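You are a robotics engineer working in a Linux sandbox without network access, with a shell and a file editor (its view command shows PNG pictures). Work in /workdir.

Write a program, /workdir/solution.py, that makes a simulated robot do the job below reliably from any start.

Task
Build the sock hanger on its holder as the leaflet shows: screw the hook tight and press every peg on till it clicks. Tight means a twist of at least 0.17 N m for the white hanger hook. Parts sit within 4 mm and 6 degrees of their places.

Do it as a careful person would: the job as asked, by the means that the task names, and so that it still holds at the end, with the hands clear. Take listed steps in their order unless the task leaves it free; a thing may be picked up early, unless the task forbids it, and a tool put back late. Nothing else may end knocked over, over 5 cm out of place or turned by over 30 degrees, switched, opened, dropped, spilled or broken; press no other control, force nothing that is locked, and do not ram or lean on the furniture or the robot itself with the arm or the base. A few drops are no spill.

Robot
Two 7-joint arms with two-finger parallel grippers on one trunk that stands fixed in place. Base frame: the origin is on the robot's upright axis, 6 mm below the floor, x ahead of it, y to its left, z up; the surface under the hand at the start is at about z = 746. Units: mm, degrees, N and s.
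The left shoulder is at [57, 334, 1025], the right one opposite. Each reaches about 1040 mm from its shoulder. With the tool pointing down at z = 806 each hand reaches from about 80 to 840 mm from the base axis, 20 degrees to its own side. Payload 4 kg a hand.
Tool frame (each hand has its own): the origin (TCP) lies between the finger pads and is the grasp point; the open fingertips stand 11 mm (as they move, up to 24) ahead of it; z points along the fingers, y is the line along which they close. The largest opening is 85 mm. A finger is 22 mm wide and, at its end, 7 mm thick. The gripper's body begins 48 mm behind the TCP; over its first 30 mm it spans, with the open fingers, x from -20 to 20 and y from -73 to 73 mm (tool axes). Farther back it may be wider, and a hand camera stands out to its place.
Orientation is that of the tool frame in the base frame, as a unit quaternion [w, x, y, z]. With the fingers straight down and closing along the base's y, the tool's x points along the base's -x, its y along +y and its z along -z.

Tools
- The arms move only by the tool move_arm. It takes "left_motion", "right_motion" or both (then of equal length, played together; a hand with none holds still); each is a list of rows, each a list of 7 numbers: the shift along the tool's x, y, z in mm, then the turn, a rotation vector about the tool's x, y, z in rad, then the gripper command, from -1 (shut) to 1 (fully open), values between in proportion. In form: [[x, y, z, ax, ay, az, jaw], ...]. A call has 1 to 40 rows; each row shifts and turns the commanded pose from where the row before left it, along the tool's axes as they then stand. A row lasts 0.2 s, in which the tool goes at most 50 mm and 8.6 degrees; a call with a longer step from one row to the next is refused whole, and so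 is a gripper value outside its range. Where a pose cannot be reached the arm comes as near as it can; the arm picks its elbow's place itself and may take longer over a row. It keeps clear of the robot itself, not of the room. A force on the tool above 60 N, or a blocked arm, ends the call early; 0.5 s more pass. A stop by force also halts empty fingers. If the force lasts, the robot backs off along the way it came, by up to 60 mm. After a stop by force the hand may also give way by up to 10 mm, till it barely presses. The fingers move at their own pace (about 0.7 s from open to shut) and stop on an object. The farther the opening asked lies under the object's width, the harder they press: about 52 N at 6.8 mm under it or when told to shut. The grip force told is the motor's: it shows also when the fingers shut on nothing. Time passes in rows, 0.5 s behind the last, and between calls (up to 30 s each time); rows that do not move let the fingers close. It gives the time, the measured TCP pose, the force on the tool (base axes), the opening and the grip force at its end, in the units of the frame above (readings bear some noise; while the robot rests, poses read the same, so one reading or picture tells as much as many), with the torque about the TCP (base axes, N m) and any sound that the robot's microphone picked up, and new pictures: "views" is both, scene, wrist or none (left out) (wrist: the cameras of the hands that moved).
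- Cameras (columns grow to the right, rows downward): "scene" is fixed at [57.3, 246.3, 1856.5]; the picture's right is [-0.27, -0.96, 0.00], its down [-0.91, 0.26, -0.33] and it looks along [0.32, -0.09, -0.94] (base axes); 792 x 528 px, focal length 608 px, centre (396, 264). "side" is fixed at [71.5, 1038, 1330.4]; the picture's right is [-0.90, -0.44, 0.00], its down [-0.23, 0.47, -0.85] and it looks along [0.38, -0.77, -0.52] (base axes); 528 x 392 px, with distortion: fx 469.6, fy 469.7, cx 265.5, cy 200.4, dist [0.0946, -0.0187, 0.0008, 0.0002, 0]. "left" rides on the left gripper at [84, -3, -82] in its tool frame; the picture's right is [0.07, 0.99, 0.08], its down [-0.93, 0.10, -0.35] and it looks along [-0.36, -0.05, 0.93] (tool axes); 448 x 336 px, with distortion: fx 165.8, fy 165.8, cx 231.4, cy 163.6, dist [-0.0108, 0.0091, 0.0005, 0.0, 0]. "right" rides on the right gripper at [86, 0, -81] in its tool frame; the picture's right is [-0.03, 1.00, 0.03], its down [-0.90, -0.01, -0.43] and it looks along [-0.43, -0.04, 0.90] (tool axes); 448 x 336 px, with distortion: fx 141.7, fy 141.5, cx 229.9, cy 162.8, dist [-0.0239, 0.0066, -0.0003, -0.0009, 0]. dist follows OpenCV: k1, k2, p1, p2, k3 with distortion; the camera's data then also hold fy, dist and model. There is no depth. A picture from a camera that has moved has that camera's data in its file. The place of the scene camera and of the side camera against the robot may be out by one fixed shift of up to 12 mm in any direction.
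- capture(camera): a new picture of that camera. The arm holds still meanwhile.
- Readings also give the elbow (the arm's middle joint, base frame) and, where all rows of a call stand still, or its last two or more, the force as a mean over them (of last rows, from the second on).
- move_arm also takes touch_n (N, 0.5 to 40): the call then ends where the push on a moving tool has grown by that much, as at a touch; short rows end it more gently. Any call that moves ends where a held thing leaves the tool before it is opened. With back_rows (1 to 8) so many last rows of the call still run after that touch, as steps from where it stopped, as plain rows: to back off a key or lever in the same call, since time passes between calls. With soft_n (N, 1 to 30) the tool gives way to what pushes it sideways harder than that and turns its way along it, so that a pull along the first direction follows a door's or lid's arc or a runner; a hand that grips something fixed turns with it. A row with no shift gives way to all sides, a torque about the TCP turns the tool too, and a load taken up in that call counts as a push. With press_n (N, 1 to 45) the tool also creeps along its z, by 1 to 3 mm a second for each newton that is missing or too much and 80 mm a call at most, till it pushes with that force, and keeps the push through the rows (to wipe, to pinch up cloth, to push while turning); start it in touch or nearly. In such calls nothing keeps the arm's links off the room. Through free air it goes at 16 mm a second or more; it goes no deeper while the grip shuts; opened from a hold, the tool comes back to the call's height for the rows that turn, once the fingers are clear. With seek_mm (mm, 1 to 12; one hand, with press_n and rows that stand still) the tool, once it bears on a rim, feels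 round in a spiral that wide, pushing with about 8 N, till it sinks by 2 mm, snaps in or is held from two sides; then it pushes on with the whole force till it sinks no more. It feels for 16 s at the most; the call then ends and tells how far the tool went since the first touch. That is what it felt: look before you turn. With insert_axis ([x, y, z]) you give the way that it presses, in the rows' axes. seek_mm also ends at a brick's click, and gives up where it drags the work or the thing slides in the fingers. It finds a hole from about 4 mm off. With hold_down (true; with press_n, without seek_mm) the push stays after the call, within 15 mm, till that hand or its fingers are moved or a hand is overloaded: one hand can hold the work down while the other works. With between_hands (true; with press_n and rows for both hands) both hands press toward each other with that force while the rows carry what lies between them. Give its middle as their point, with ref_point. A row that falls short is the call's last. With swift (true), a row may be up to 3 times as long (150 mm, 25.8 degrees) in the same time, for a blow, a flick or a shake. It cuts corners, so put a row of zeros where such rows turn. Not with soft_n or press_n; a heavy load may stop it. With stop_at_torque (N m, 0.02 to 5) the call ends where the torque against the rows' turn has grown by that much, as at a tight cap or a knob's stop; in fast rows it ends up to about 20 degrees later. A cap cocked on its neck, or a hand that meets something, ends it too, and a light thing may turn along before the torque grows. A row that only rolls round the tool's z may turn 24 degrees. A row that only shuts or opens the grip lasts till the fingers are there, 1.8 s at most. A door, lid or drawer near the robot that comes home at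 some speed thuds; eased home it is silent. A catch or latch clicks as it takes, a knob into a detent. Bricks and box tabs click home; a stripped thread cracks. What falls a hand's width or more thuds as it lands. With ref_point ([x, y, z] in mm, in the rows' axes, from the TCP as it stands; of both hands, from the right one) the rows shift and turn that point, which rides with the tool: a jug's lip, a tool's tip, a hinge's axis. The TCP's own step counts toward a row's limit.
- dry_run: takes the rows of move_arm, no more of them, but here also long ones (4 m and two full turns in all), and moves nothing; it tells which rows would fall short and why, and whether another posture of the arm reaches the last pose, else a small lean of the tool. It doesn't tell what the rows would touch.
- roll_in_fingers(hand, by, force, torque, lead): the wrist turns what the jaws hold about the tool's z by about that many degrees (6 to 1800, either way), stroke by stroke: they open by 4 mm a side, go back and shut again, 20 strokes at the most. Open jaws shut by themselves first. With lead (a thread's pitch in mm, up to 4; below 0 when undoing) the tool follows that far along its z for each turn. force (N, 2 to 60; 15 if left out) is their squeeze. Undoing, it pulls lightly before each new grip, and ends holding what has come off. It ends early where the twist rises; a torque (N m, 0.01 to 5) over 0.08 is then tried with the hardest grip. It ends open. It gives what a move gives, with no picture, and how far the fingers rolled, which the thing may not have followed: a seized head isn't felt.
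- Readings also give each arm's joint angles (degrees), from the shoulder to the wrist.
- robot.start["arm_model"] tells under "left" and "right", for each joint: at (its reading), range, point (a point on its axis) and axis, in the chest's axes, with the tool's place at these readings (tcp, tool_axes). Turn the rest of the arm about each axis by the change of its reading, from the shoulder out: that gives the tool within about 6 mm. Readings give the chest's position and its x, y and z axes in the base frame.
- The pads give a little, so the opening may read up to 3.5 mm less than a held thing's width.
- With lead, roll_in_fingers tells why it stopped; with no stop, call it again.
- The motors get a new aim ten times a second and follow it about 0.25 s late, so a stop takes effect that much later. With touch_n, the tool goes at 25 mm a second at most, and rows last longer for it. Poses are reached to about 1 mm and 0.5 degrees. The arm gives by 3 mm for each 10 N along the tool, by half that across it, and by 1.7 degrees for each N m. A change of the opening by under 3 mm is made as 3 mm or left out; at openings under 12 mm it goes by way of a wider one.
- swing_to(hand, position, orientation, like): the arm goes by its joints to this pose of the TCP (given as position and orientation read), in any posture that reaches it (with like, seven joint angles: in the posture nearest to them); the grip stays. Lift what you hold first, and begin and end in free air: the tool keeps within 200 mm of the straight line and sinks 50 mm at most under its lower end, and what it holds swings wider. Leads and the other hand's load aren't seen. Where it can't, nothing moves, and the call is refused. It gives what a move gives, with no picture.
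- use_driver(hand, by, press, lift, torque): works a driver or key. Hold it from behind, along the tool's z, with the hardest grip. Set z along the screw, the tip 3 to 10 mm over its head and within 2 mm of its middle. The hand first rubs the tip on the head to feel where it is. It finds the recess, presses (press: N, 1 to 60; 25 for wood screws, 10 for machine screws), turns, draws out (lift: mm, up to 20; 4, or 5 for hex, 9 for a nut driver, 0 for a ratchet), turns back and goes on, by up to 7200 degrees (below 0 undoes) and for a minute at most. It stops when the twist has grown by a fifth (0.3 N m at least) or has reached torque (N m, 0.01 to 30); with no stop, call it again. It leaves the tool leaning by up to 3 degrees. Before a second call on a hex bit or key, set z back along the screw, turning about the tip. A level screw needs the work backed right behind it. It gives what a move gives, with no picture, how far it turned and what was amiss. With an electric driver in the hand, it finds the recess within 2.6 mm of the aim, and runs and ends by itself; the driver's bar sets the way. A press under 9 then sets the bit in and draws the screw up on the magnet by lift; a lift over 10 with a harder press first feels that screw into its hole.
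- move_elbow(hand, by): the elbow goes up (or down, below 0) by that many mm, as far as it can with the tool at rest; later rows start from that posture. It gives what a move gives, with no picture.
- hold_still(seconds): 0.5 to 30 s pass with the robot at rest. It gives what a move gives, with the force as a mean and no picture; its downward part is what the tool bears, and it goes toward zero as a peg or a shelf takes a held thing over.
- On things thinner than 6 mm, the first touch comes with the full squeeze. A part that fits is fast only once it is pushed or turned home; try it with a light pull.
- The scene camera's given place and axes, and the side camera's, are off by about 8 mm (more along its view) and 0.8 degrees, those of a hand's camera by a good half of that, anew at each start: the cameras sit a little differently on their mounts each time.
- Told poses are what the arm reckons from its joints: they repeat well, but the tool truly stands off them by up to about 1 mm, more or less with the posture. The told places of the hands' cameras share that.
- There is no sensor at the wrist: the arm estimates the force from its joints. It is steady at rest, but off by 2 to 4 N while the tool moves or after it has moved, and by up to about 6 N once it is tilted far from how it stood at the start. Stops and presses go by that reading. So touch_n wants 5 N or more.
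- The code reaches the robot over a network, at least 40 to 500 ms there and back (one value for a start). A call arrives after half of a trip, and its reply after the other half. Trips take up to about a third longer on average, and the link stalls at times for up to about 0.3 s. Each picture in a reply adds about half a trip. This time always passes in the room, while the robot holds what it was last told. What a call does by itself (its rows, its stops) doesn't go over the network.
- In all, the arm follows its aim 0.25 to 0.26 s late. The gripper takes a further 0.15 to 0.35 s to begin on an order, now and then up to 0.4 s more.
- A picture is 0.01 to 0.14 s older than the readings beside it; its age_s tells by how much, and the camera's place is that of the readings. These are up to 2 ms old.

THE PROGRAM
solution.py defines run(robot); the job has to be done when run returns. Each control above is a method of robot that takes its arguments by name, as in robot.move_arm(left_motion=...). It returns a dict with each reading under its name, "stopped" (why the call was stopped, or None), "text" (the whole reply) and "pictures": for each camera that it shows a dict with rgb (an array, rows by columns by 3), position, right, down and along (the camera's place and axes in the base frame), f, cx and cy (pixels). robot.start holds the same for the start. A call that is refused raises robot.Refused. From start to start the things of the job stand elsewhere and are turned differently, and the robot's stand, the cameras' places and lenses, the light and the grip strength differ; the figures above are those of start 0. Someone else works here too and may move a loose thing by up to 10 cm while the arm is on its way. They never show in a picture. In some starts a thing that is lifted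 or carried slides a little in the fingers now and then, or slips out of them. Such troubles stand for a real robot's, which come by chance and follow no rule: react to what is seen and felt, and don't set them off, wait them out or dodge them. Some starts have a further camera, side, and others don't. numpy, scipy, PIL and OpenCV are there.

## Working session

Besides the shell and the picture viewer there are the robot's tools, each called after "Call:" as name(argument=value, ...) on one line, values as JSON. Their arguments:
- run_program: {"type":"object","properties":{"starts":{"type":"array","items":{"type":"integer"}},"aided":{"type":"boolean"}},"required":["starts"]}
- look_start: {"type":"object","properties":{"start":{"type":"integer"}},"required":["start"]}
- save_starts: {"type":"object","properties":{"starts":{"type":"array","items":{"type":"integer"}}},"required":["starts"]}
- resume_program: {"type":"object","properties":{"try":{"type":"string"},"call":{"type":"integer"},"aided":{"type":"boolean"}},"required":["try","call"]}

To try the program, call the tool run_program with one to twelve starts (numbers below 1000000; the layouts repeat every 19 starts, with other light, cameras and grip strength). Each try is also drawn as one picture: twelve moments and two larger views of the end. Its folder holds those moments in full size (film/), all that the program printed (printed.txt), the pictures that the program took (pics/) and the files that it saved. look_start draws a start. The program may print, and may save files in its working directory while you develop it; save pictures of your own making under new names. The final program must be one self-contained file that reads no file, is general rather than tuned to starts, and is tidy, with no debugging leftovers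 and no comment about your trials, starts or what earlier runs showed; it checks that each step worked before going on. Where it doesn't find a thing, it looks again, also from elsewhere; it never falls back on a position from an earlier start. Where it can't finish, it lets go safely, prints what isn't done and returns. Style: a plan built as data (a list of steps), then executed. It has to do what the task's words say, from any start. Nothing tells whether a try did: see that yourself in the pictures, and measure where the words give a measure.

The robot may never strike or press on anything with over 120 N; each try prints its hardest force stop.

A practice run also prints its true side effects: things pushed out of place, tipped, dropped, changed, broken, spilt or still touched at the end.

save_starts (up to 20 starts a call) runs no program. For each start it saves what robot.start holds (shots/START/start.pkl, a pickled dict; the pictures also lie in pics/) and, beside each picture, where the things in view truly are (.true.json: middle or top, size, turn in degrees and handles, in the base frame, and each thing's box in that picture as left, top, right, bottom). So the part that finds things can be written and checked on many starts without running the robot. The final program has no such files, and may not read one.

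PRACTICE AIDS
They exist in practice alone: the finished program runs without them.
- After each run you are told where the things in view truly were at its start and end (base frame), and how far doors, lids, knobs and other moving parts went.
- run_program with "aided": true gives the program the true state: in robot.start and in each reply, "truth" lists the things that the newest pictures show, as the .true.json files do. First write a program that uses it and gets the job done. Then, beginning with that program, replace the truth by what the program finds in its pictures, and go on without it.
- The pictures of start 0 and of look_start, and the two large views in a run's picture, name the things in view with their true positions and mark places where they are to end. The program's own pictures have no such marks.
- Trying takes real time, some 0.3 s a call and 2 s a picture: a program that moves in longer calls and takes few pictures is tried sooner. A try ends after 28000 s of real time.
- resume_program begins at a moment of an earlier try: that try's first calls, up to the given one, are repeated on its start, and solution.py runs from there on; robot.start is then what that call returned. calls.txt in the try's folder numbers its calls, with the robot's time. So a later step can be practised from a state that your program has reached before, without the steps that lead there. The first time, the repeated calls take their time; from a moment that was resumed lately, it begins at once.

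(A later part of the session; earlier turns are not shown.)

```bash
cd /workdir && cat src/20_kin.py src/30_pic.py src/40_fit.py
```

```text
# ---------------------------------------------------------------- the arm's joints

def spin(axis, degrees):
    """Rotation matrices about one axis for many angles."""
    k = np.cross(np.eye(3), axis)
    a = np.radians(degrees)[:, None, None]
    return np.eye(3) + np.sin(a) * k + (1 - np.cos(a)) * (k @ k)


class Kinematics:
    """One arm as shoulder, elbow and wrist; the elbow's swivel is the free choice."""

    SWIVELS = np.arange(-60.0, 61.0, 10.0)

    def __init__(self, model, chest):
        self.axes = unit(np.array(model["axis"]) @ chest[:3, :3].T)
        self.points = apply(chest, model["point"])
        self.tool = chest @ frame(model["tcp"], np.array(model["tool_axes"]).T)
        self.low, self.high = np.array(model["range"]).T
        tools, points, axes = self.forward(-np.array([model["at"]]))
        self.tool, self.points, self.axes = tools[0], points[0], axes[0]
        self.signs = np.sign(self.axes.sum(1))
        self.shoulder = np.r_[self.points[0, :2], self.points[1, 2]]
        self.upper, self.fore = np.diff(self.points[[1, 3, 5], 2])
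        self.hand = self.tool[2, 3] - self.points[5, 2]
        self.rightmost = -np.inf

    def forward(self, joints):
        """Tool poses, joint places and joint axes for rows of joint angles."""
        rot, at = np.tile(np.eye(3), (len(joints), 1, 1)), np.zeros((len(joints), 3))
        points, axes = [], []
        for axis, point, angles in zip(self.axes, self.points, np.transpose(joints)):
            points.append(rot @ point + at)
            axes.append(rot @ axis)
            rot = rot @ spin(axis, angles)
            at = points[-1] - rot @ point
        poses = np.tile(np.eye(4), (len(joints), 1, 1))
        poses[:, :3, :3], poses[:, :3, 3] = rot, at
        return poses @ self.tool, np.stack(points, 1), np.stack(axes, 1)

    def _solve(self, wrists, axes):
        span = np.linalg.norm(wrists, axis=1)
        cos_bend = (span ** 2 - self.upper ** 2 - self.fore ** 2) / (2 * self.upper * self.fore)
        bend = np.arccos(np.clip(cos_bend, -1, 1))
        lean = np.arctan2(self.fore * np.sin(bend), self.upper + self.fore * np.cos(bend))[:, None]
        line = unit(wrists)
        side = unit(np.cross(Z, line))
        swivel = np.radians(self.SWIVELS)[:, None]
        upper = np.cos(lean) * line + np.sin(lean) * (np.cos(swivel) * np.cross(line, side) + np.sin(swivel) * side)
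        back = np.where((upper[:, :2] * line[:, :2]).sum(1) < 0, -1.0, 1.0)
        q = np.zeros((len(wrists), 7))
        q[:, 0] = heading((back[:, None] * upper).T)
        q[:, 1] = back * np.degrees(np.arccos(np.clip(upper[:, 2], -1, 1)))
        rot = spin(Z, q[:, 0]) @ spin(Y, q[:, 1])
        q[:, 2] = heading(np.einsum("nji,nj->in", rot, wrists))
        q[:, 3] = np.degrees(bend)
        rot = rot @ spin(Z, q[:, 2]) @ spin(Y, q[:, 3])
        rest = rot.transpose(0, 2, 1) @ axes @ self.tool[:3, :3].T
        over = np.where(rest[:, 0, 2] < -0.5 * np.abs(rest[:, 1, 2]), -1.0, 1.0)
        q[:, 4] = heading((over[:, None] * rest[:, :, 2]).T)
        q[:, 5] = over * np.degrees(np.arccos(np.clip(rest[:, 2, 2], -1, 1)))
        rest = (spin(Z, q[:, 4]) @ spin(Y, q[:, 5])).transpose(0, 2, 1) @ rest
        q[:, 6] = heading(rest[:, :, 0].T)
        return q * self.signs

    def postures(self, pose):
        """Joint angles for each swivel, and how awkward each is (inf: out of reach)."""
        wrist = pose[:3, 3] - self.hand * pose[:3, 2] - self.shoulder
        q = self._solve(np.tile(wrist, (len(self.SWIVELS), 1)), pose[:3, :3])
        tools, joints, _ = self.forward(q)
        q = self._solve(wrist + pose[:3, 3] - tools[:, :3, 3], pose[:3, :3])
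        room = np.minimum(q - self.low, self.high - q).min(1)
        cost = ((self.SWIVELS / 40) ** 2 + np.maximum(0, 14 - room) / 8 + np.maximum(0, 35 - q[:, 3]) / 8
                + np.maximum(0, 20 - np.abs(q[:, 5])) / 15)
        return q, np.where((room > 3) & (q[:, 3] > 16) & (joints[:, 3:, 1].min(1) > self.rightmost), cost, np.inf)

    def best(self, poses):
        """The posture at the first pose from which all the poses are reached best, and its cost."""
        first, total = self.postures(poses[0])
        before = first
        for pose in poses[1:]:
            if not np.isfinite(total).any():
                break
            q, cost = self.postures(pose)
            total = np.maximum(total, np.where(np.abs(q - before)[:, 4:].max(1) < 110, cost, np.inf))
            before = q
        return first[np.argmin(total)], total.min()

    def nearest(self, pose, like):
        """The posture at a pose that is most like the given one, or None."""
        q, cost = self.postures(pose)
        unlike = np.abs(q - like).sum(1) + 1e-3 * cost
        return q[unlike.argmin()] if np.isfinite(unlike.min()) else None


# ---------------------------------------------------------------- pictures

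HUES = {"teal": (182, 32, 0.32), "yellow": (50, 19, 0.42), "pink": (343, 31, 0.26), "wood": (22, 24, 0.32),
        "warm": (10, 55, 0.28)}


def ramp(value, low, high):
    return np.clip((value - low) / (high - low), 0, 1)


def sample(image, uv):
    """The image at pixel places of any array shape."""
    flat = np.asarray(uv, np.float32).reshape(-1, 2)
    grid = np.resize(flat, (len(flat) // 1024 + 1, 1024, 2))
    out = cv2.remap(image, grid[..., 0], grid[..., 1], cv2.INTER_LINEAR, borderMode=cv2.BORDER_REPLICATE)
    return out.reshape((-1,) + image.shape[2:])[:len(flat)].reshape(uv.shape[:-1] + image.shape[2:])


class Shot:
    """One picture with its camera; `fix` corrects the camera's told place."""

    def __init__(self, picture, name, fix):
        self.name, self.tool, self.robot, self.woods = name, None, [], []
        left, _, right = np.linalg.svd(np.c_[picture["right"], picture["down"], picture["along"]])
        self.told = frame(picture["position"], left @ right)
        self.pose = self.told @ fix
        self.focal = np.array([picture["f"], picture.get("fy", picture["f"])])
        self.centre = np.array([picture["cx"], picture["cy"]]) - 0.5
        self.dist = np.array(picture.get("dist", np.zeros(5)), float)
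        self.size = np.array(picture["rgb"].shape[1::-1])
        self.rgb = self._balanced(np.asarray(picture["rgb"], np.float32))
        self._paints = {}

    @staticmethod
    def _balanced(rgb):
        pixels = rgb[::3, ::3].reshape(-1, 3)
        pixels = pixels[(pixels.min(1) > 50) & (pixels.max(1) < 250)]
        tints = np.log(pixels) - np.log(pixels).mean(1, keepdims=True)
        cast = np.zeros(3, np.float32)
        for width in (0.22, 0.15, 0.1):
            greys = tints[np.linalg.norm(tints - cast, axis=1) < width]
            cast = np.median(greys, 0) if len(greys) > 100 else cast
        return rgb * np.exp(-cast)

    def paint(self, colour):
        """How well each pixel fits a colour, from 0 to 1."""
        if colour not in self._paints:
            self._paints[colour] = self._paint(colour).astype(np.float32)
        return self._paints[colour]

    def _paint(self, colour):
        rgb = cv2.GaussianBlur(self.rgb, (0, 0), 0.5)
        hue, sat, val = cv2.split(cv2.cvtColor(rgb, cv2.COLOR_RGB2HSV))
        if colour == "black":
            return ramp(val, 75, 35)
        if colour == "white":
            return ramp(sat, 0.34, 0.2) * ramp(val, 40, 90)
        if colour == "plastic":
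            warmth = (rgb @ [0.5, 0.5, -1]) / (val + 60)
            grey = self.paint("white") > 0.5
            table = grey & (cv2.blur(warmth, (5, 5)) < np.percentile(warmth[grey], 30) + 0.07)
            light, warm = (self._over_table(image, table) for image in (np.log(val + 20), warmth))
            return self.paint("white") * ramp(warm, 0.18, 0.13) * np.maximum(ramp(light, 0.06, 0.2), ramp(warm, 0.01, 0.03))
        middle, width, least = HUES[colour]
        fit = ramp(np.abs(wrap(hue - middle)), width + 4, width - 4) * ramp(sat, least - 0.1, least + 0.1) * ramp(sat * val, 8, 20)
        if colour in ("yellow", "pink"):
            fit *= self._over_wood((rgb[..., 1] - rgb[..., 2]) / (rgb[..., 0] + 40) - 0.2, 1 if colour == "yellow" else -1)
        return fit

    def _over_table(self, image, table):
        """By how much the image exceeds the table's pixels round each pixel."""
        nearest = ndimage.distance_transform_edt(~table[4::8, 4::8], return_distances=False, return_indices=True)
        ground = ndimage.median_filter(cv2.blur(image, (3, 3))[4::8, 4::8][tuple(nearest)], 15)
        return image - cv2.resize(ground, tuple(self.size))

    def _over_wood(self, yellowness, way):
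        """How clearly each pixel is more yellow (way 1) or less (way -1) than the wood that lies behind it."""
        level = np.zeros(yellowness.shape)
        for solid in self.woods:
            patch = heights(self, [solid]) > 0
            wooden = patch & (self.paint("warm") > 0.5)
            if wooden.sum() > 50:
                level[ndimage.binary_dilation(patch, iterations=3)] = max(np.percentile(way * yellowness[wooden], 55), 0)
        return ramp(way * yellowness - level, 0.02, 0.09)

    def pixels(self, local):
        x, y = np.moveaxis(np.clip(local[..., :2] / np.maximum(local[..., 2:], 1.0), -3, 3), -1, 0)
        k1, k2, p1, p2, k3 = self.dist
        r2 = np.minimum(x * x + y * y, (((self.size / 2 + 40) / self.focal) ** 2).sum())
        bulge = 1 + r2 * (k1 + r2 * (k2 + r2 * k3))
        bent = np.stack([x * bulge + 2 * p1 * x * y + p2 * (r2 + 2 * x * x),
                         y * bulge + 2 * p2 * x * y + p1 * (r2 + 2 * y * y)], -1)
        return bent * self.focal + self.centre

    def local(self, points):
        return (points - self.pose[:3, 3]) @ self.pose[:3, :3]

    def project(self, points):
        return self.pixels(self.local(points))

    def shows(self, uv, margin=2.0):
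        return ((uv > margin) & (uv < self.size - 1 - margin)).all(-1)

    def rays(self, uv):
        uv = np.asarray(uv, float)
        local = np.concatenate([(uv - self.centre) / self.focal, np.ones(uv.shape[:-1] + (1,))], -1)
        for _ in range(8):
            local[..., :2] += (uv - self.pixels(local)) / self.focal
        return unit(local @ self.pose[:3, :3].T)

    def on_level(self, uv, height):
        rays, eye = self.rays(uv), self.pose[:3, 3]
        return eye + rays * (height - eye[2]) / np.minimum(rays[..., 2:], -1e-3)


# ---------------------------------------------------------------- fitting shapes to pictures

FINE = 3


def contour(shot, local, fine):
    return cv2.convexHull(np.round(((shot.pixels(local) + 0.5) * fine - 0.5) * 16).astype(np.int32))


def cover(shot, solids):
    """Mask of convex solids, FINE times finer than the picture."""
    mask = np.zeros(shot.size[::-1] * FINE, np.uint8)
    for local in map(shot.local, solids):
        if local[:, 2].min() > 5:
            cv2.fillConvexPoly(mask, contour(shot, local, FINE), 1, shift=4)
    return mask


def heights(shot, solids):
    """A screen: for each pixel the top of the highest solid there, which may hide all that is lower; else zero."""
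    image = np.zeros(shot.size[::-1], np.float32)
    for solid in sorted(solids, key=lambda points: points[:, 2].max()):
        local = shot.local(solid)
        if local[:, 2].mean() > 10:
            cv2.fillConvexPoly(image, contour(shot, local, 1), solid[:, 2].max(), shift=4)
    return image


def lookup(image, uv, fine=1):
    cells = np.clip(((uv + 0.5) * fine).astype(int), 0, np.array(image.shape[::-1]) - 1)
    return image[cells[..., 1], cells[..., 0]]


def trace(shot, loop, spacing=1.5):
    """Points evenly spaced in the picture along a closed loop, with their outward normals there."""
    loop = np.vstack([loop, loop[:1]])
    uv = shot.project(loop)
    way = np.r_[0, np.cumsum(np.linalg.norm(np.diff(uv, axis=0), axis=1) + 1e-9)]
    at = np.arange(spacing / 2, way[-1], spacing)
    edge = np.searchsorted(way, at) - 1
    step = loop[edge + 1] - loop[edge]
    points = loop[edge] + step * ((at - way[edge]) / np.diff(way)[edge])[:, None]
    along = unit(shot.project(points + 0.01 * step) - shot.project(points))
    sense = np.sign((uv[:-1, 0] * uv[1:, 1] - uv[1:, 0] * uv[:-1, 1]).sum())
    return points, sense * along[:, ::-1] * [1, -1]


def outline(shot, solids):
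    """Points and normals of the outline of a union of convex solids."""
    traces = [trace(shot, solid[cv2.convexHull(shot.project(solid).astype(np.float32), returnPoints=False)[:, 0]])
              for solid in solids]
    points, normals = (np.vstack(part) for part in zip(*traces))
    uv, own = shot.project(points), cover(shot, solids)
    keep = lookup(own, uv + normals, FINE) + lookup(own, uv + 2.5 * normals, FINE) == 0
    return points[keep], normals[keep]


def in_sight(shot, points, normals, screen):
    """Those outline points that nothing in the screen hides."""
    local = shot.local(points)
    uv = shot.pixels(local)
    keep = shot.shows(uv, 4) & (local[:, 2] > 20)
    for reach in (-2.5, 0, 2.5):
        keep &= lookup(screen, uv + reach * normals) < points[:, 2] + 1
    return points[keep], normals[keep]


class Edges:
    """Where the picture's edges of a colour lie along the normals of outline points."""

    STEP = 0.5

    def __init__(self, shot, points, normals, colour, reach):
        self.shot, self.asked = shot, len(points)
        offsets = np.arange(-reach - 2, reach + 2.01, self.STEP)
        uv = shot.project(points)
        line = uv[:, None] + offsets[:, None] * normals[:, None]
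        rgb, paint = sample(shot.rgb, line), sample(shot.paint(colour), line)
        change = np.roll(rgb, 1, 1) - np.roll(rgb, -1, 1)
        light = change.mean(2)
        tint = np.linalg.norm(change - light[..., None], axis=2)
        inside, outside = np.roll(paint, 3, 1), np.roll(paint, -3, 1)
        if colour == "white":
            slope, gate = np.hypot(light, tint), inside * np.where(light > 0, 1.0, 0.5)
        elif colour == "plastic":
            slope, gate = np.hypot(light, 2 * tint), ramp(inside - outside, -0.4, 0.6)
        elif colour == "black":
            slope, gate = np.maximum(-light, 0), ramp(np.roll(rgb.max(2), 3, 1), 140, 90)
        else:
            slope, gate = np.hypot(0.35 * light, tint), ramp(inside - outside, 0.1, 0.6)
        peak = (slope >= np.roll(slope, 1, 1)) & (slope > np.roll(slope, -1, 1)) & (np.abs(offsets) <= reach)
        score = peak * gate * np.sqrt(np.maximum(slope - 3, 0)) * (1 - 0.5 * (offsets / reach) ** 2)
        rows = np.flatnonzero(score.max(1, initial=0) > 0.6)
        best = score[rows].argmax(1)
        around = best[:, None] + np.arange(-2, 3)
        weights = np.maximum(slope[rows[:, None], around] - 0.6 * slope[rows, best][:, None], 0)
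        self.offsets = (weights * offsets[around]).sum(1) / weights.sum(1)
        self.points, self.normals = points[rows], normals[rows]
        self.found = uv[rows] + self.offsets[:, None] * self.normals

    def misfit(self, local):
        """Pixels by which the points, given in the camera's frame, stand outside the found edges."""
        return ((self.shot.pixels(local) - self.found) * self.normals).sum(1)


def solve(misfit, values, spreads, width):
    """A robust Gauss-Newton step; `spreads` say how far each value may stray from zero."""
    spreads, errors = np.asarray(spreads, float), misfit(values)
    slopes = np.stack([(misfit(values + step) - errors) * 1e3 for step in np.diag(spreads * 1e-3)], 1)
    strayed, move = values / spreads, np.zeros(len(values))
    for scale in (4, 2, 1, 1, 1):
        weighted = slopes.T / (1 + ((errors + slopes @ move) / (scale * width)) ** 2) ** 2
        move = -np.linalg.solve(weighted @ slopes + np.eye(len(values)), weighted @ errors + strayed)
    return values + move * spreads


def adjust(features, place, spreads, views, reaches, camera=lambda values, shot: shot.pose):
    """Move a model till its outlines lie on the edges in the (shot, screen) views.

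    `place(values)` is the model's pose, `camera(values, shot)` the camera's, and `features(shot, pose)` lists the
    outlines as (points, normals, colour); black ones belong to the hand. Each view may be off a little, and each
    colour may bleed a little. Gives the values and the share of the outlines that found an edge.
    """
    count = len(spreads)
    spreads = np.r_[spreads, [0.35] * 3 * len(views), [0.25] * 3]
    values = np.zeros(len(spreads))
    for reach in reaches:
        pose, found = place(values[:count]), []
        for view, (shot, screen) in enumerate(views):
            shot.pose = camera(values[:count], shot)
            for kind, (points, normals, colour) in enumerate(features(shot, pose)):
                edges = Edges(shot, *((points, normals) if colour == "black" else in_sight(shot, points, normals, screen)),
                              colour, reach)
                found.append((edges, view, kind, None if colour == "black" else apply(np.linalg.inv(pose), edges.points)))

        def misfit(trial):
            model, offsets, bleeds = place(trial[:count]), trial[count:-3].reshape(-1, 3), trial[-3:]
            eyes = [inverse(camera(trial[:count], shot)) for shot, _ in views]
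            return np.concatenate([
                edges.misfit(apply(eyes[view], edges.points if own is None else apply(model, own) + offsets[view])) + bleeds[kind]
                for edges, view, kind, own in found])

        values = solve(misfit, values, spreads, max(0.4, reach / 4))
    return values[:count], (np.abs(misfit(values)) < 0.9).sum() / max(sum(edges.asked for edges, *_ in found), 8)
```

```bash
cd /workdir && cat src/50_holder.py src/55_leaflet.py src/60_find.py src/65_bench.py
```

```text
# ---------------------------------------------------------------- finding the holder

NOMINAL_TABLE = 746.0


def seen(shot, colour, points, screen):
    """The colour's strength at the points, and whether each is in sight."""
    local = shot.local(points)
    uv = shot.pixels(local)
    visible = shot.shows(uv, 1) & (local[..., 2] > 20) & (lookup(screen, uv) < points[..., 2] + 1)
    return sample(shot.paint(colour), uv) * visible, visible


def share_of(colour, points, views):
    """The colour's mean strength over the last axis of the points, in all (shot, screen) views."""
    strength, count = np.sum([seen(shot, colour, points, screen) for shot, screen in views], 0).sum(-1)
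    return strength / np.maximum(count, 0.6 * points.shape[-2])


def grid(x0, x1, y0, y1, z, cell):
    return np.stack(np.meshgrid(np.arange(x0, x1, cell), np.arange(y0, y1, cell), [z]), -1).reshape(-1, 3)


def spot_holder(shots):
    """Roughly where the hub's top is: white above a wooden disc."""
    views = [(shot, heights(shot, shot.robot)) for shot in shots]
    places = grid(200, 950, -650, 650, NOMINAL_TABLE - Kit.TABLE, 8)[:, None]
    disc = share_of("wood", places + np.vstack([circle(r, Kit.BASE_TOP, 12) for r in (85, 112)]), views)
    likely = disc >= min(0.4, disc.max())
    places, disc = places[likely], disc[likely]
    beyond = share_of("wood", places + circle(152, Kit.BASE_TOP, 24), views)
    hub = share_of("white", places + np.vstack([circle(r, 0, 7) for r in (10, 28)]), views)
    score = (disc - beyond) * np.sqrt(hub)
    if score.max() < 0.3:
        raise Trouble("the holder is not in sight")
    return places[score.argmax(), 0]


def hub_edges(shot, pose, kit):
    """The slots and the far rim of the hub's top; the near rim is white on white."""
    points, normals = trace(shot, apply(pose, kit.hub_face), 1.0)
    local, eye = (apply(np.linalg.inv(pose), p)[..., :2] for p in (points, shot.pose[:3, 3]))
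    keep = (np.linalg.norm(local, axis=1) < kit.scale * Kit.HUB_RADIUS - 0.3) | (((eye - local) * local).sum(1) < 0)
    return points[keep], normals[keep], "white"


def stand_edges(shot, pose, kit, solids=None):
    points, normals = outline(shot, placed(pose, kit.stand.solids[:solids]))
    return *in_sight(shot, points, normals, heights(shot, placed(pose, kit.hub.solids))), "wood"


def pad_edges(shot):
    """The outlines of the open fingers' dark pads."""
    across, tip = np.linspace(-11, 11, 9), finger_tip(85.3)
    face = np.vstack([np.c_[across, 0 * across, tip - 2.3 * (across / 11) ** 2], box(-11, 11, 0, 0, tip - 37, tip - 36)])
    pad = np.vstack([face + 42.65 * Y, face + 43.85 * Y])
    points, normals = outline(shot, placed(shot.tool, [pad, pad * [1, -1, 1]]))
    keep = apply(inverse(shot.tool), points)[:, 2] > tip - 33
    return points[keep], normals[keep], "black"


def measure_holder(shots, near):
    """The holder's pose and size and the camera's correction, from one hand's views of it from all sides."""
    kit, pose, fix, views = Kit(1.0), shift(*near), np.eye(4), []

    def stage(features, reaches):
        views[:] = [(shot, heights(shot, shot.robot)) for shot in shots]

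        def place(values):
            return pose @ upright(values[:3], values[3]) @ np.diag([1 + values[4]] * 3 + [1])

        values, share = adjust(lambda shot, at: features(shot, at) + [pad_edges(shot)], place,
                               [15, 15, 15, 3, 0.06, 5, 5, 5, 0.5, 0.5, 0.5], views, reaches,
                               lambda values, shot: shot.told @ fix @ nudge(values[5:]))
        return place(values), fix @ nudge(values[5:]), share

    def spokes(yaw):
        """How well slots and posts are found at this turn of the holder."""
        slots, posts = ([circle(r, z, 6) for r, z in rings] for rings in ([(24, 0), (33, 0), (38, 0)], [(120, -28), (120, -45)]))
        light = sum(sample(shot.rgb, shot.project(apply(pose @ turn(yaw * Z), np.vstack(slots)))).mean() for shot in shots)
        return share_of("wood", apply(pose @ turn(yaw * Z), np.vstack(posts)), views) - light / len(shots) / 150

    pose, fix, _ = stage(lambda shot, at: [stand_edges(shot, at, kit, 1),
                                           (*outline(shot, placed(at, kit.hub.solids[:1])), "white")], [18, 14, 10, 7, 5])
    pose = pose @ turn(max(range(60), key=spokes) * Z)
    pose, fix, share = stage(lambda shot, at: [stand_edges(shot, at, kit), hub_edges(shot, at, kit)], [4, 3, 2, 1.5, 1.5])
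    scale = np.linalg.norm(pose[:3, 0])
    return frame(pose[:3, 3], pose[:3, :3] / scale), scale, fix, share


# ---------------------------------------------------------------- the leaflet

CARD_WIDTH, CARD_HEIGHT = 450.0, 325.0
CARD_FACE = turn(30 * Y) @ frame(axes=np.c_[-Y, Z, -X])


def card_rim(inset):
    across, up = np.linspace(-0.4, 0.4, 6) * CARD_WIDTH, np.linspace(0.15, 0.85, 5) * CARD_HEIGHT
    return np.array([(u, v, 0) for u in across for v in (inset, CARD_HEIGHT - 1.5 * inset)]
                    + [(side * (CARD_WIDTH / 2 - inset), v, 0) for v in up for side in (1, -1)])


def find_leaflet(shots, hub, table):
    """The card that leans on its foot, brighter than all round it, and the frame of its face."""
    views = [(shot, heights(shot, shot.robot)) for shot in shots]
    places, best = grid(hub[0] + 140, hub[0] + 480, hub[1] - 350, hub[1] + 350, table, 14)[:, None], (0.25, None)
    lights = [cv2.morphologyEx(shot.rgb.min(2), cv2.MORPH_CLOSE, np.ones((7, 7))) for shot in shots]
    for yaw in range(-40, 41, 5):
        rims = [places + apply(turn(yaw * Z) @ CARD_FACE, card_rim(inset)) for inset in (22, -22)]
        contrast, count = 0, 0
        for (shot, screen), light in zip(views, lights):
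            inner, outer = map(shot.project, rims)
            visible = shot.shows(inner) & shot.shows(outer) & (lookup(screen, inner) + lookup(screen, outer) == 0)
            contrast = contrast + (visible * np.tanh((sample(light, inner) - sample(light, outer)) / 40)).sum(1)
            count = count + visible.sum(1)
        score = contrast / (count + 10)
        if score.max() > best[0]:
            best = score.max(), upright(places[score.argmax(), 0], yaw)
    if best[1] is None:
        raise Trouble("the leaflet is not in sight")

    def foot(values):
        return best[1] @ upright([*values[:2], 0], values[2]) @ np.diag([1 + values[3]] * 3 + [1])

    sheet = box(-CARD_WIDTH / 2, CARD_WIDTH / 2, 0, CARD_HEIGHT, -1, 0)
    values, _ = adjust(lambda shot, pose: [(*outline(shot, [apply(pose @ CARD_FACE, sheet)]), "white")], foot,
                       [15, 15, 4, 0.06], views, [14, 10, 7, 5, 3])
    strips = [apply(CARD_FACE, (sheet + k * CARD_HEIGHT * Y) / [1, 8, 1]) for k in range(8)]
    shape = Shape(strips + [box(0, 200, -CARD_WIDTH / 2, CARD_WIDTH / 2, 0, 4)], 1 + values[3], 10)
    return Thing("leaflet", shape, "white", foot([*values[:3], 0])), foot(values) @ CARD_FACE




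def peg_colours(shots, face):
    """The inner and the outer pegs' colour in the leaflet's drawing of the finished hanger."""
    across, up = np.meshgrid(np.arange(-108.0, 58), np.arange(20.0, 130))
    panel, votes = apply(face, np.dstack([across, up, 0 * up])), []
    for shot in shots:
        if seen(shot, "white", panel, heights(shot, shot.robot))[1].mean() < 0.98:
            continue
        rgb = sample(shot.rgb, shot.project(panel))
        red, green, blue = np.moveaxis(rgb / np.median(rgb, (0, 1)), 2, 0)
        teal = ramp(green - red, 0.04, 0.12)
        out = np.abs(across - (teal * across).sum() / (teal.sum() + 1))
        pegs = (red - np.minimum(green, blue) > 0.08) & (red > green) & (out > 28) & (out < 76)
        if min(teal.sum(), pegs.sum()) > 250:
            votes.append(np.corrcoef(out[pegs], (green - blue)[pegs])[0, 1])
    if abs(sum(votes)) < 0.3 * (len(votes) + 1):
        raise Trouble("the pegs' colours are not clear on the leaflet")
    return ("pink", "yellow") if sum(votes) > 0 else ("yellow", "pink")
# ---------------------------------------------------------------- finding and measuring things

def strength_at(colour, points, views):
    """The colour's mean strength at each point over the views that show it."""
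    strength, count = np.sum([seen(shot, colour, points, screen) for shot, screen in views], 0)
    return (strength + 0.2) / (count + 0.5)


def seeds_of(colour, level, cell, views, vacant):
    """Vacant places on a level at which the views agree on the colour."""
    seeds = []
    for shot, screen in views:
        rows, columns = np.nonzero((shot.paint(colour) > 0.5) & (screen < level))
        spots = shot.on_level(np.c_[columns, rows], level)
        seeds.append(spots[np.linalg.norm(spots - shot.pose[:3, 3], axis=1) < 4 * shot.focal[0]])
    seeds = vacant(thinned(np.vstack(seeds), cell))
    return seeds[strength_at(colour, seeds, views) > 0.45] if len(seeds) else seeds


def guesses(shape, colour, rest, views, vacant):
    """Poses, best first, of a shape resting as given at which its colour is seen within it and not round it."""
    core, skin = apply(rest, shape.core), apply(rest, shape.skin)
    halo = (skin[:, None] + circle(7, 0, 8)).reshape(-1, 3)
    halo = scattered(halo[cKDTree(skin[:, :2]).query(halo[:, :2])[0] > 6], len(core))
    seeds = seeds_of(colour, core[0, 2], np.clip(-0.6 * shape.distance(shape.core[:1])[0], 2.5, 5), views, vacant)
    turns = spin(Z, np.arange(0, 360, 4))
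    seed, way = (index.ravel() for index in np.indices((len(seeds), len(turns))))
    faults = np.zeros(len(seed))
    for number, (inner, outer) in enumerate(zip(core[1:] - core[0], halo - core[0])):
        if not len(seed):
            return
        within, beside = (strength_at(colour, seeds[seed] + (turns @ offset)[way], views) for offset in (inner, outer))
        faults += 1 - within + 0.7 * beside
        keep = np.argsort(faults)[:min((faults < 1.4 + 0.72 * number).sum(), 100000 // (number + 1))]
        seed, way, faults = seed[keep], way[keep], faults[keep]
    middles = seeds[seed] + (turns @ (apply(rest, shape.middle) - core[0]))[way]
    while len(seed):
        yield frame(seeds[seed[0]], turns[way[0]]) @ shift(*-core[0]) @ rest
        keep = (np.linalg.norm(middles - middles[0], axis=1) > 0.4 * shape.radius) | (np.abs(wrap(4 * (way - way[0]))) > 40)
        seed, way, middles = seed[keep], way[keep], middles[keep]


def closest(views, thing, count):
    """The views that show most of a thing."""
    def worth(view):
        shot, screen = view
        sharpness = shot.focal[0] / np.linalg.norm(shot.local(thing.middle))
        return seen(shot, thing.colour, apply(thing.pose, thing.shape.core), screen)[1].mean() ** 2 * sharpness

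    return [view for view in sorted(views, key=worth, reverse=True)[:count] if worth(view) > 0.01]


def refine(thing, views, spreads, reaches, pivot=None):
    """A thing's pose fitted to the views, turning about the pivot's axes, and the share of its outline that fits."""
    if not views:
        return thing.pose, 0.0
    pivot = shift(*thing.middle) if pivot is None else pivot

    def place(values):
        return pivot @ nudge(values) @ inverse(pivot) @ thing.pose

    values, share = adjust(lambda shot, pose: [(*outline(shot, placed(pose, thing.shape.solids)), thing.colour)],
                           place, spreads, views, reaches)
    return place(values), share


def filled(thing, views):
    """The share of a thing's visible bulk that shows its colour."""
    bulk = thing.shape.bulk
    return share_of(thing.colour, apply(thing.pose, bulk[::len(bulk) // 400 | 1]), views) if views else 0.0


def rating(thing, views, spreads, reaches):
    """Fit a supposed thing to the views, and tell from 0 to 1 how surely it is there."""
    views, length = closest(views, thing, 4), thing.pose[:3, np.ptp(thing.shape.corners, axis=0).argmax()]
    thing.pose, share = refine(thing, views, spreads, reaches, upright(thing.middle, heading(length)))
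    return np.sqrt(share * filled(thing, views))


# ---------------------------------------------------------------- what stands on the table

STOCK = [("rack", "warm", 2), ("arm", "teal", 6), ("peg", "yellow", 6), ("peg", "pink", 6), ("hook", "plastic", 1)]
LYING, STANDING = [4, 4, 0.5, 2, 0.5, 5], [1.5, 1.5, 0.5, 1, 1, 2]
SURE = 0.62


class Bench:
    """The things known to be on the table, and ways to find the others."""

    def __init__(self, holder, scale, shots):
        self.kit = Kit(scale)
        self.table = holder[2, 3] + scale * Kit.TABLE
        self.stand, self.hub = Thing("holder", self.kit.stand, "wood", holder), Thing("hub", self.kit.hub, "white", holder)
        self.leaflet, self.face = find_leaflet(shots, holder[:3, 3], self.table)
        self.things = [self.stand, self.hub, self.leaflet]

    def named(self, name, colour=None):
        return [thing for thing in self.things if thing.name == name and colour in (None, thing.colour)]

    def missing(self):
        counts = [(name, colour, count - len(self.named(name, colour))) for name, colour, count in STOCK]
        return [entry for entry in counts if entry[2] > 0]

    def views(self, shots, *without):
        """Each picture with a screen of the robot and the known things."""
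        solids = [solid for thing in self.things if thing not in without for solid in thing.solids]
        for shot in shots:
            shot.woods = [thing.solids[0] for thing in self.named("rack") + [self.stand]]
        return [(shot, heights(shot, shot.robot + solids)) for shot in shots]

    def vacant(self, places):
        """Those places that lie in the work area and off the leaflet."""
        inside = (np.abs(places[:, :2] - self.hub.pose[:2, 3] - [40, 0]) < [360, 620]).all(1) & (places[:, 0] > 200)
        footprint = cKDTree(apply(self.leaflet.pose, self.leaflet.shape.skin)[:, :2])
        return places[inside & (footprint.query(places[:, :2])[0] > 20)]

    def search(self, name, colour, shots, count):
        """Add up to `count` things of a kind that lie loose on the table, trying the usual ways to lie first."""
        shape = getattr(self.kit, name)
        for rests in ([np.eye(4)] + shape.rests[:3], shape.rests[3:]) if name != "rack" else ([np.eye(4)],):
            views = self.views(shots)
            tried = [Thing(name, shape, colour, pose) for rest in rests if count for pose in
                     itertools.islice(guesses(shape, colour, shift(z=self.table) @ rest, views, self.vacant), 4 + 4 * count)]
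            ratings = [rating(thing, views, LYING, [5, 3, 2, 1.5]) for thing in tried]
            for best in np.argsort(ratings)[::-1]:
                if count and ratings[best] > SURE and not any(map(tried[best].overlaps, self.things)):
                    self.things.append(tried[best])
                    count -= 1

    def search_rack(self, rack, shots):
        """Add the pegs that stand in a rack's holes."""
        places = [[rack.pose @ way for way in ways] for ways in self.kit.rack_places()]
        for ways in places:
            tried = [Thing("peg", self.kit.peg, colour, pose) for colour in ("yellow", "pink") for pose in ways]
            if any(map(tried[0].overlaps, self.named("peg"))):
                continue
            others = [solid for other in places if other is not ways for solid in placed(other[0], self.kit.peg.solids[2:])]
            views = [(shot, np.maximum(screen, heights(shot, others))) for shot, screen in self.views(shots)]
            ratings = [rating(peg, views, STANDING, [2.5, 1.5, 1.5]) for peg in tried]
            if max(ratings) > 0.5:
                self.things.append(tried[np.argmax(ratings)])

    def take_stock(self, shots):
        """Look for all that is missing."""
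        self.search("rack", "warm", shots, 2 - len(self.named("rack")))
        for rack in self.named("rack") if len(self.named("peg")) < 12 else ():
            self.search_rack(rack, shots)
        for name, colour, count in self.missing():
            self.search(name, colour, shots, count)

    def forget_moved(self, shot, *held):
        """Forget the loose things whose place is in plain sight and empty."""
        for thing in [thing for thing in self.things[3:] if not thing.seat and thing not in held]:
            if np.linalg.norm(shot.local(thing.middle)) < 330 and shot.shows(shot.project(thing.middle), 20):
                strength, visible = seen(shot, thing.colour, apply(thing.pose, thing.shape.core), self.views([shot], thing)[0][1])
                if visible.mean() > 0.6 and strength.sum() < 0.2 * visible.sum():
                    self.things.remove(thing)
```

```bash
cd /workdir && cat dev/rec.py b.sh lg.sh dev/ed.py
```

```text
import pickle, sys, time, traceback
_out=sys.stdout
sys.stdout=open('out.txt','w',buffering=1)
LOG=[]; TRUTH=[]
def r1(v): return np.round(v,1).tolist()
def six(a,b): d=inverse(a)@b; return r1(np.r_[d[:3,3],turn_of(d)])
_note=Rig._note
def capture_(self,camera):
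    r=self.robot.capture(camera=camera); TRUTH[:]=r.get('truth') or []
    return self.shot(camera,r['pictures'][camera])
Rig.capture=capture_
def terr(th):
    c=[t for t in TRUTH if th.name in t['name']]
    if not c: return ''
    t=min(c,key=lambda t:np.linalg.norm(t['centre']-th.middle)); return f"true{r1(th.pose[:3,:3].T@(t['centre']-th.middle))} {wrap(t['yaw']-heading(th.pose[:3,0])):.0f} t{t.get('tilt','')}"
_shot=Rig.shot
def shot_(self,camera,picture):
    J=getattr(self,'job',None)
    c=dict(picture); c.update(hand=camera,tag=sys._getframe(2).f_code.co_name,fix=self.fix[camera],truth=list(TRUTH),read={k:v for k,v in self.now.items() if k not in('pictures','text')})
    if J and J.fitter: c.update(things=[(t.name,t.colour,t.pose,t.seat is not None) for t in J.bench.things],scale=J.bench.kit.scale,loads={h:(J.bench.things.index(l[0]),l[1]) for h,l in J.mover.loads.items() if l[0] in J.bench.things})
    with open('log.pks','ab') as f: pickle.dump(c,f)
    print(f'  pic {len(LOG)} {c["tag"]}'); LOG.append(0)
    return _shot(self,camera,picture)
Rig.shot=shot_
_swing=Rig.swing
def swing_(self,hand,pose,q):
    q0=self.joints(hand); t0=self.now['clock']; r=_swing(self,hand,pose,q); L=self.now
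    print(f'  {t0:.0f}-{L["clock"]:.0f} swing {hand[0]} {np.round(pose[:3,3]).astype(int)} by {np.abs(q-q0).max():.0f} dq {np.abs(q-self.joints(hand)).max():.0f} err {apart(self.pose(hand),pose)[0]:.1f} gap {self.gap(hand)}',np.round(q).astype(int).tolist(),r or '',*[l for l in L['text'].split('\n') if l.startswith('heard')]); return r
Rig.swing=swing_
_move=Rig.move
def move_(self,hand,poses,*a,**k):
    r=_move(self,hand,poses,*a,**k); L=self.now
    print(f'  {L["clock"]:.0f} move {hand[0]} {np.round(poses[-1][:3,3]).astype(int)} err {r1(self.pose(hand)[:3,3]-poses[-1][:3,3])} {apart(self.pose(hand),poses[-1])[1]:.1f} F{L[hand+"_ft_force"]} Tz {L[hand+"_ft_torque"][2]} gap {self.gap(hand)}',*[f'{x}={y}' for x,y in k.items() if x not in('step','rest','angle','insert_axis')],(r or '')[:44],*[l for l in L['text'].split('\n') if l.startswith('heard')]); return r
Rig.move=move_
_adjust=adjust; ADJ=[]
def adjust(*a,**k):
    v,q=_adjust(*a,**k); ADJ.append((v,q)); return v,q
def watch(cls,name,tell):
    f=getattr(cls,name)
    def g(self,*a,**k):
        ADJ.clear(); r=None
        try:
            r=f(self,*a,**k); return r
        finally:
            try: print(' >',name,tell(self,r,*a),*[f'{r1(v)} q{q:.2f}' for v,q in ADJ[:2] if name not in('take_stock','choose')])
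            except Exception as e: print(' >',name,'?',repr(e))
    setattr(cls,name,g)
watch(Fitter,'confirm',lambda s,r,t,h:terr(t))
watch(Fitter,'sight_load',lambda s,r,h:terr(s.mover.loads[h][0]))
watch(Fitter,'sight_seat',lambda s,r,seat,shot:six(seat.pose,r))
watch(Fitter,'lower',lambda s,r,c,seat:f'{r} {six(seat,s.load_pose(c.hand))}')
watch(Fitter,'check',lambda s,r,t,seat,shots:f'{six(seat.pose,t.pose)} {terr(t)}')
watch(Planner,'choose',lambda s,r,*a:f'{r.hand} {r.choice} {r1(s.last[0])} at {r1(r.thing.middle)} to {r1(r.seat.pose[:3,3])} tilt {angle_between((r.seat.pose@r.grasp.pose)[:3,2],-Z):.0f} w {r.grasp.width:.0f}')
watch(Fitter,'twist',lambda s,r,*a:np.round(r,2))
watch(Job,'measure_arms',lambda s,r,*a:'')
watch(Bench,'take_stock',lambda s,r,*a:s.missing())
_init=Job.__init__
def init_(self,robot): _init(self,robot); self.rig.job=self; globals()['JOB']=self
Job.__init__=init_
_run=run
def run(robot):
    try: _run(robot)
    except Exception: print('CRASH',traceback.format_exc()[-900:].replace('\n',' | '))
    for l in open('out.txt'):
        if l[:4] in('TROU','Not ','CRAS'): _out.write(l[:900 if l[0]=='C' else 130].rstrip()+'\n')
cd /workdir; cat src/*.py dev/rec.py $1 > solution.py; python -c "import ast;ast.parse(open('/workdir/solution.py').read())"
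# lg.sh run pattern before after [max]
grep -m${5:-1} -B$3 -A$4 -- "$2" /workdir/runs/$1/out.txt | tr -d ',' | sed 's/stopped in row/@/; s/ (left hand)//; s/ (right hand)//' | cut -c1-140
def sub(f,a,b,n=1):
    f='/workdir/src/'+f+'.py' if '/' not in f else f
    s=open(f).read(); assert a in s,(f,a); open(f,'w').write(s.replace(a,b) if n==0 else s.replace(a,b,n))
def block(f,a,b,new):
    f='/workdir/src/'+f+'.py' if '/' not in f else f
    s=open(f).read(); i=s.index(a); j=s.index(b,i+1) if b else len(s); open(f,'w').write(s[:i]+new+s[j:])
```

```bash
cd /workdir && ls runs/ | tail -12; sh lg.sh 016_start2 "inner peg 1" 0 48; echo; sh lg.sh 015_start0 "inner peg 1" 0 30
```

```text
014_start11
014_start12
014_start15
014_start2
014_start5
014_start9
015_start0
015_start5
016_start13
016_start14
016_start2
016_start8
STEP press on inner peg 1
 > choose left (0 0) 0.8 at [432.2 -134.0 783.9] to [358.2 94.7 855.2] tilt 0 w 19
  824 move l [ 436   52 1031] err [0.0 0.0 0.2] 0.0 F[-0.4 -0.1 -1.5] Tz -0.06 gap 35.3 
  824-828 swing l [ 434 -133  881] by 52 dq 1 err 0.7 gap 35.3 [51 47 0 67 0 67 9] 
  pic 47 confirm
 > confirm true[1.3 -0.6 1.1] 1 t0 [0.1 -0.6 0.0 0.0 -0.1 -0.8] q0.58
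  831 move l [ 433 -133  836] err [0.6 -0.4 0.7] 0.4 F[0.9 0.8 0.2] Tz 0.09 gap 35.3 touch_n=9 
  833 move l [ 434 -133  837] err [0.1 0.0 0.1] 0.0 F[0.9 0.9 0.3] Tz 0.08 gap 19.4 
  834 move l [ 433 -133  861] err [0.2 0.6 0.4] 0.4 F[0.1 0.6 -1.6] Tz -0.21 gap 19.4 
  836 move l [ 433 -133  936] err [-0.0 0.8 -0.1] 0.4 F[0.6 -0.2 -0.3] Tz 0.02 gap 19.4 
  837 move l [ 433 -132 1041] err [0.2 0.6 0.8] 0.3 F[1.0 -0.7 0.1] Tz 0.01 gap 19.4 
  837-847 swing l [ 360   97 1071] by 174 dq 2 err 0.3 gap 19.4 [89 15 67 93 -15 82 -164] 
  849 move l [359  98 966] err [-0.1 0.3 -0.1] 0.3 F[-0.7 -0.2 1.2] Tz 0.04 gap 19.4 
  pic 48 sight_load
 > sight_load true[-1.0 -0.0 0.4] 1 t1 [0.3 -0.6 0.0 0.1 0.8 0.0] q0.86
  852 move l [362 101 890] err [-0.3 0.6 -0.4] 0.3 F[0.7 2.0 -0.2] Tz -0.06 gap 19.4 
  853 move l [360  98 880] err [0.1 0.4 -0.2] 0.3 F[1.8 -0.9 0.7] Tz -0.03 gap 19.4 
  pic 49 sight_load
 > sight_load true[-0.5 0.5 0.3] 1 t1 [-0.1 0.4 -0.0 -0.1 0.1 -0.0] q0.92
 > sight_seat [-0.4 0.2 0.0 0.0 0.0 0.2] [0.3 -0.3 0.2] q0.99
  857 move l [360  97 863] err [0.3 0.6 3.9] 0.3 F[2.4 0.2 0.4] Tz 0.06 gap 19.4 touch_n=6 @ 10: the force on 
  859 move l [360  98 862] err [0.4 -0.5 4.9] 0.1 F[1.6 0.2 1.2] Tz -0.02 gap 19.4 touch_n=10 @ 9: the force on t
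 > lower False [-0.5 -0.5 0.9 -0.3 -0.1 -0.1]
  861 move l [360  98 880] err [-0.4 0.1 -0.3] 0.1 F[0.9 0.6 -1.4] Tz -0.15 gap 19.4 
  862 move l [360  97 880] err [-0.4 0.3 -0.8] 0.5 F[1.2 0.6 0.0] Tz -0.05 gap 19.4 
  pic 50 sight_load
 > sight_load true[-0.3 0.8 0.7] 1 t1 [-0.0 0.0 -0.0 -0.1 0.0 -0.0] q0.86
 > sight_seat [-0.6 -0.1 0.0 0.0 0.0 -0.1] [0.3 -0.6 -0.1] q0.98
  866 move l [360  98 863] err [-0.3 0.3 3.9] 0.5 F[0.9 -1.0 1.0] Tz 0.06 gap 19.4 touch_n=6 @ 9: the force on t
  868 move l [360  98 862] err [0.5 -0.4 4.9] 0.1 F[1.5 -0.6 1.9] Tz -0.01 gap 19.4 touch_n=10 @ 9: the force on t
 > lower False [-0.3 0.1 0.9 0.4 0.1 0.2]
  870 move l [360  97 880] err [-0.4 0.1 -0.1] 0.0 F[2.0 -0.8 -0.1] Tz -0.27 gap 19.4 
  871 move l [360  98 880] err [-0.2 -0.0 -0.5] 0.5 F[0.4 -1.4 -1.9] Tz -0.16 gap 19.4 
  pic 51 sight_load
 > sight_load true[-0.8 0.6 0.7] 1 t1 [0.0 -0.1 -0.0 -0.1 -0.0 -0.0] q0.72
 > sight_seat [-0.7 -0.0 0.0 0.0 0.0 -0.1] [0.2 -0.7 -0.1] q1.00
  874 move l [360  98 863] err [0.6 -0.2 3.9] 0.3 F[0.6 0.0 0.6] Tz 0.05 gap 19.4 touch_n=6 @ 9: the force on t
  877 move l [361  97 862] err [0.0 -0.2 4.9] 0.2 F[0.4 0.9 0.3] Tz 0.05 gap 19.4 touch_n=10 @ 9: the force on t
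 > lower False [-0.7 -0.0 0.9 0.1 -0.4 -0.1]
  879 move l [361  97 880] err [-0.1 0.4 0.0] 0.1 F[1.4 0.0 0.0] Tz -0.14 gap 19.4 
  880 move l [360  98 880] err [-0.3 0.5 -0.2] 0.5 F[-0.1 -0.2 -0.7] Tz -0.04 gap 19.4 
TROUBLE press on inner peg 1: the peg does not go home
  882 move l [360  98 880] err [-0.1 0.1 -0.0] 0.4 F[0.0 -0.1 -0.6] Tz -0.06 gap 35.7 
  883 move l [360  98 925] err [0.0 0.4 0.3] 0.3 F[0.9 -0.4 -0.2] Tz -0.25 gap 36.1 
STEP press on inner peg 1
  885 move l [360  98 925] err [-0.1 0.4 -0.2] 0.2 F[1.0 -0.5 -0.1] Tz -0.25 gap 85.0 
  885-891 swing l [ 372  273 1010] by 104 dq 7 err 0.3 gap 85.0 [10 4 0 110 0 67 -49] 
  pic 52 look
  891-894 swing l [ 582  273 1010] by 39 dq 1 err 0.5 gap 85.0 [6 31 0 71 0 78 -50] 

Not done: screw the hook tight; measure the arms; press on inner peg 1; press on inner peg 2; press on inner peg 3; press on inner peg 4; pr
  850-852 swing l [ 400  619 1146] by 38 dq 1 err 0.7 gap 29.9 [-41 19 0 66 0 96 41] 
```

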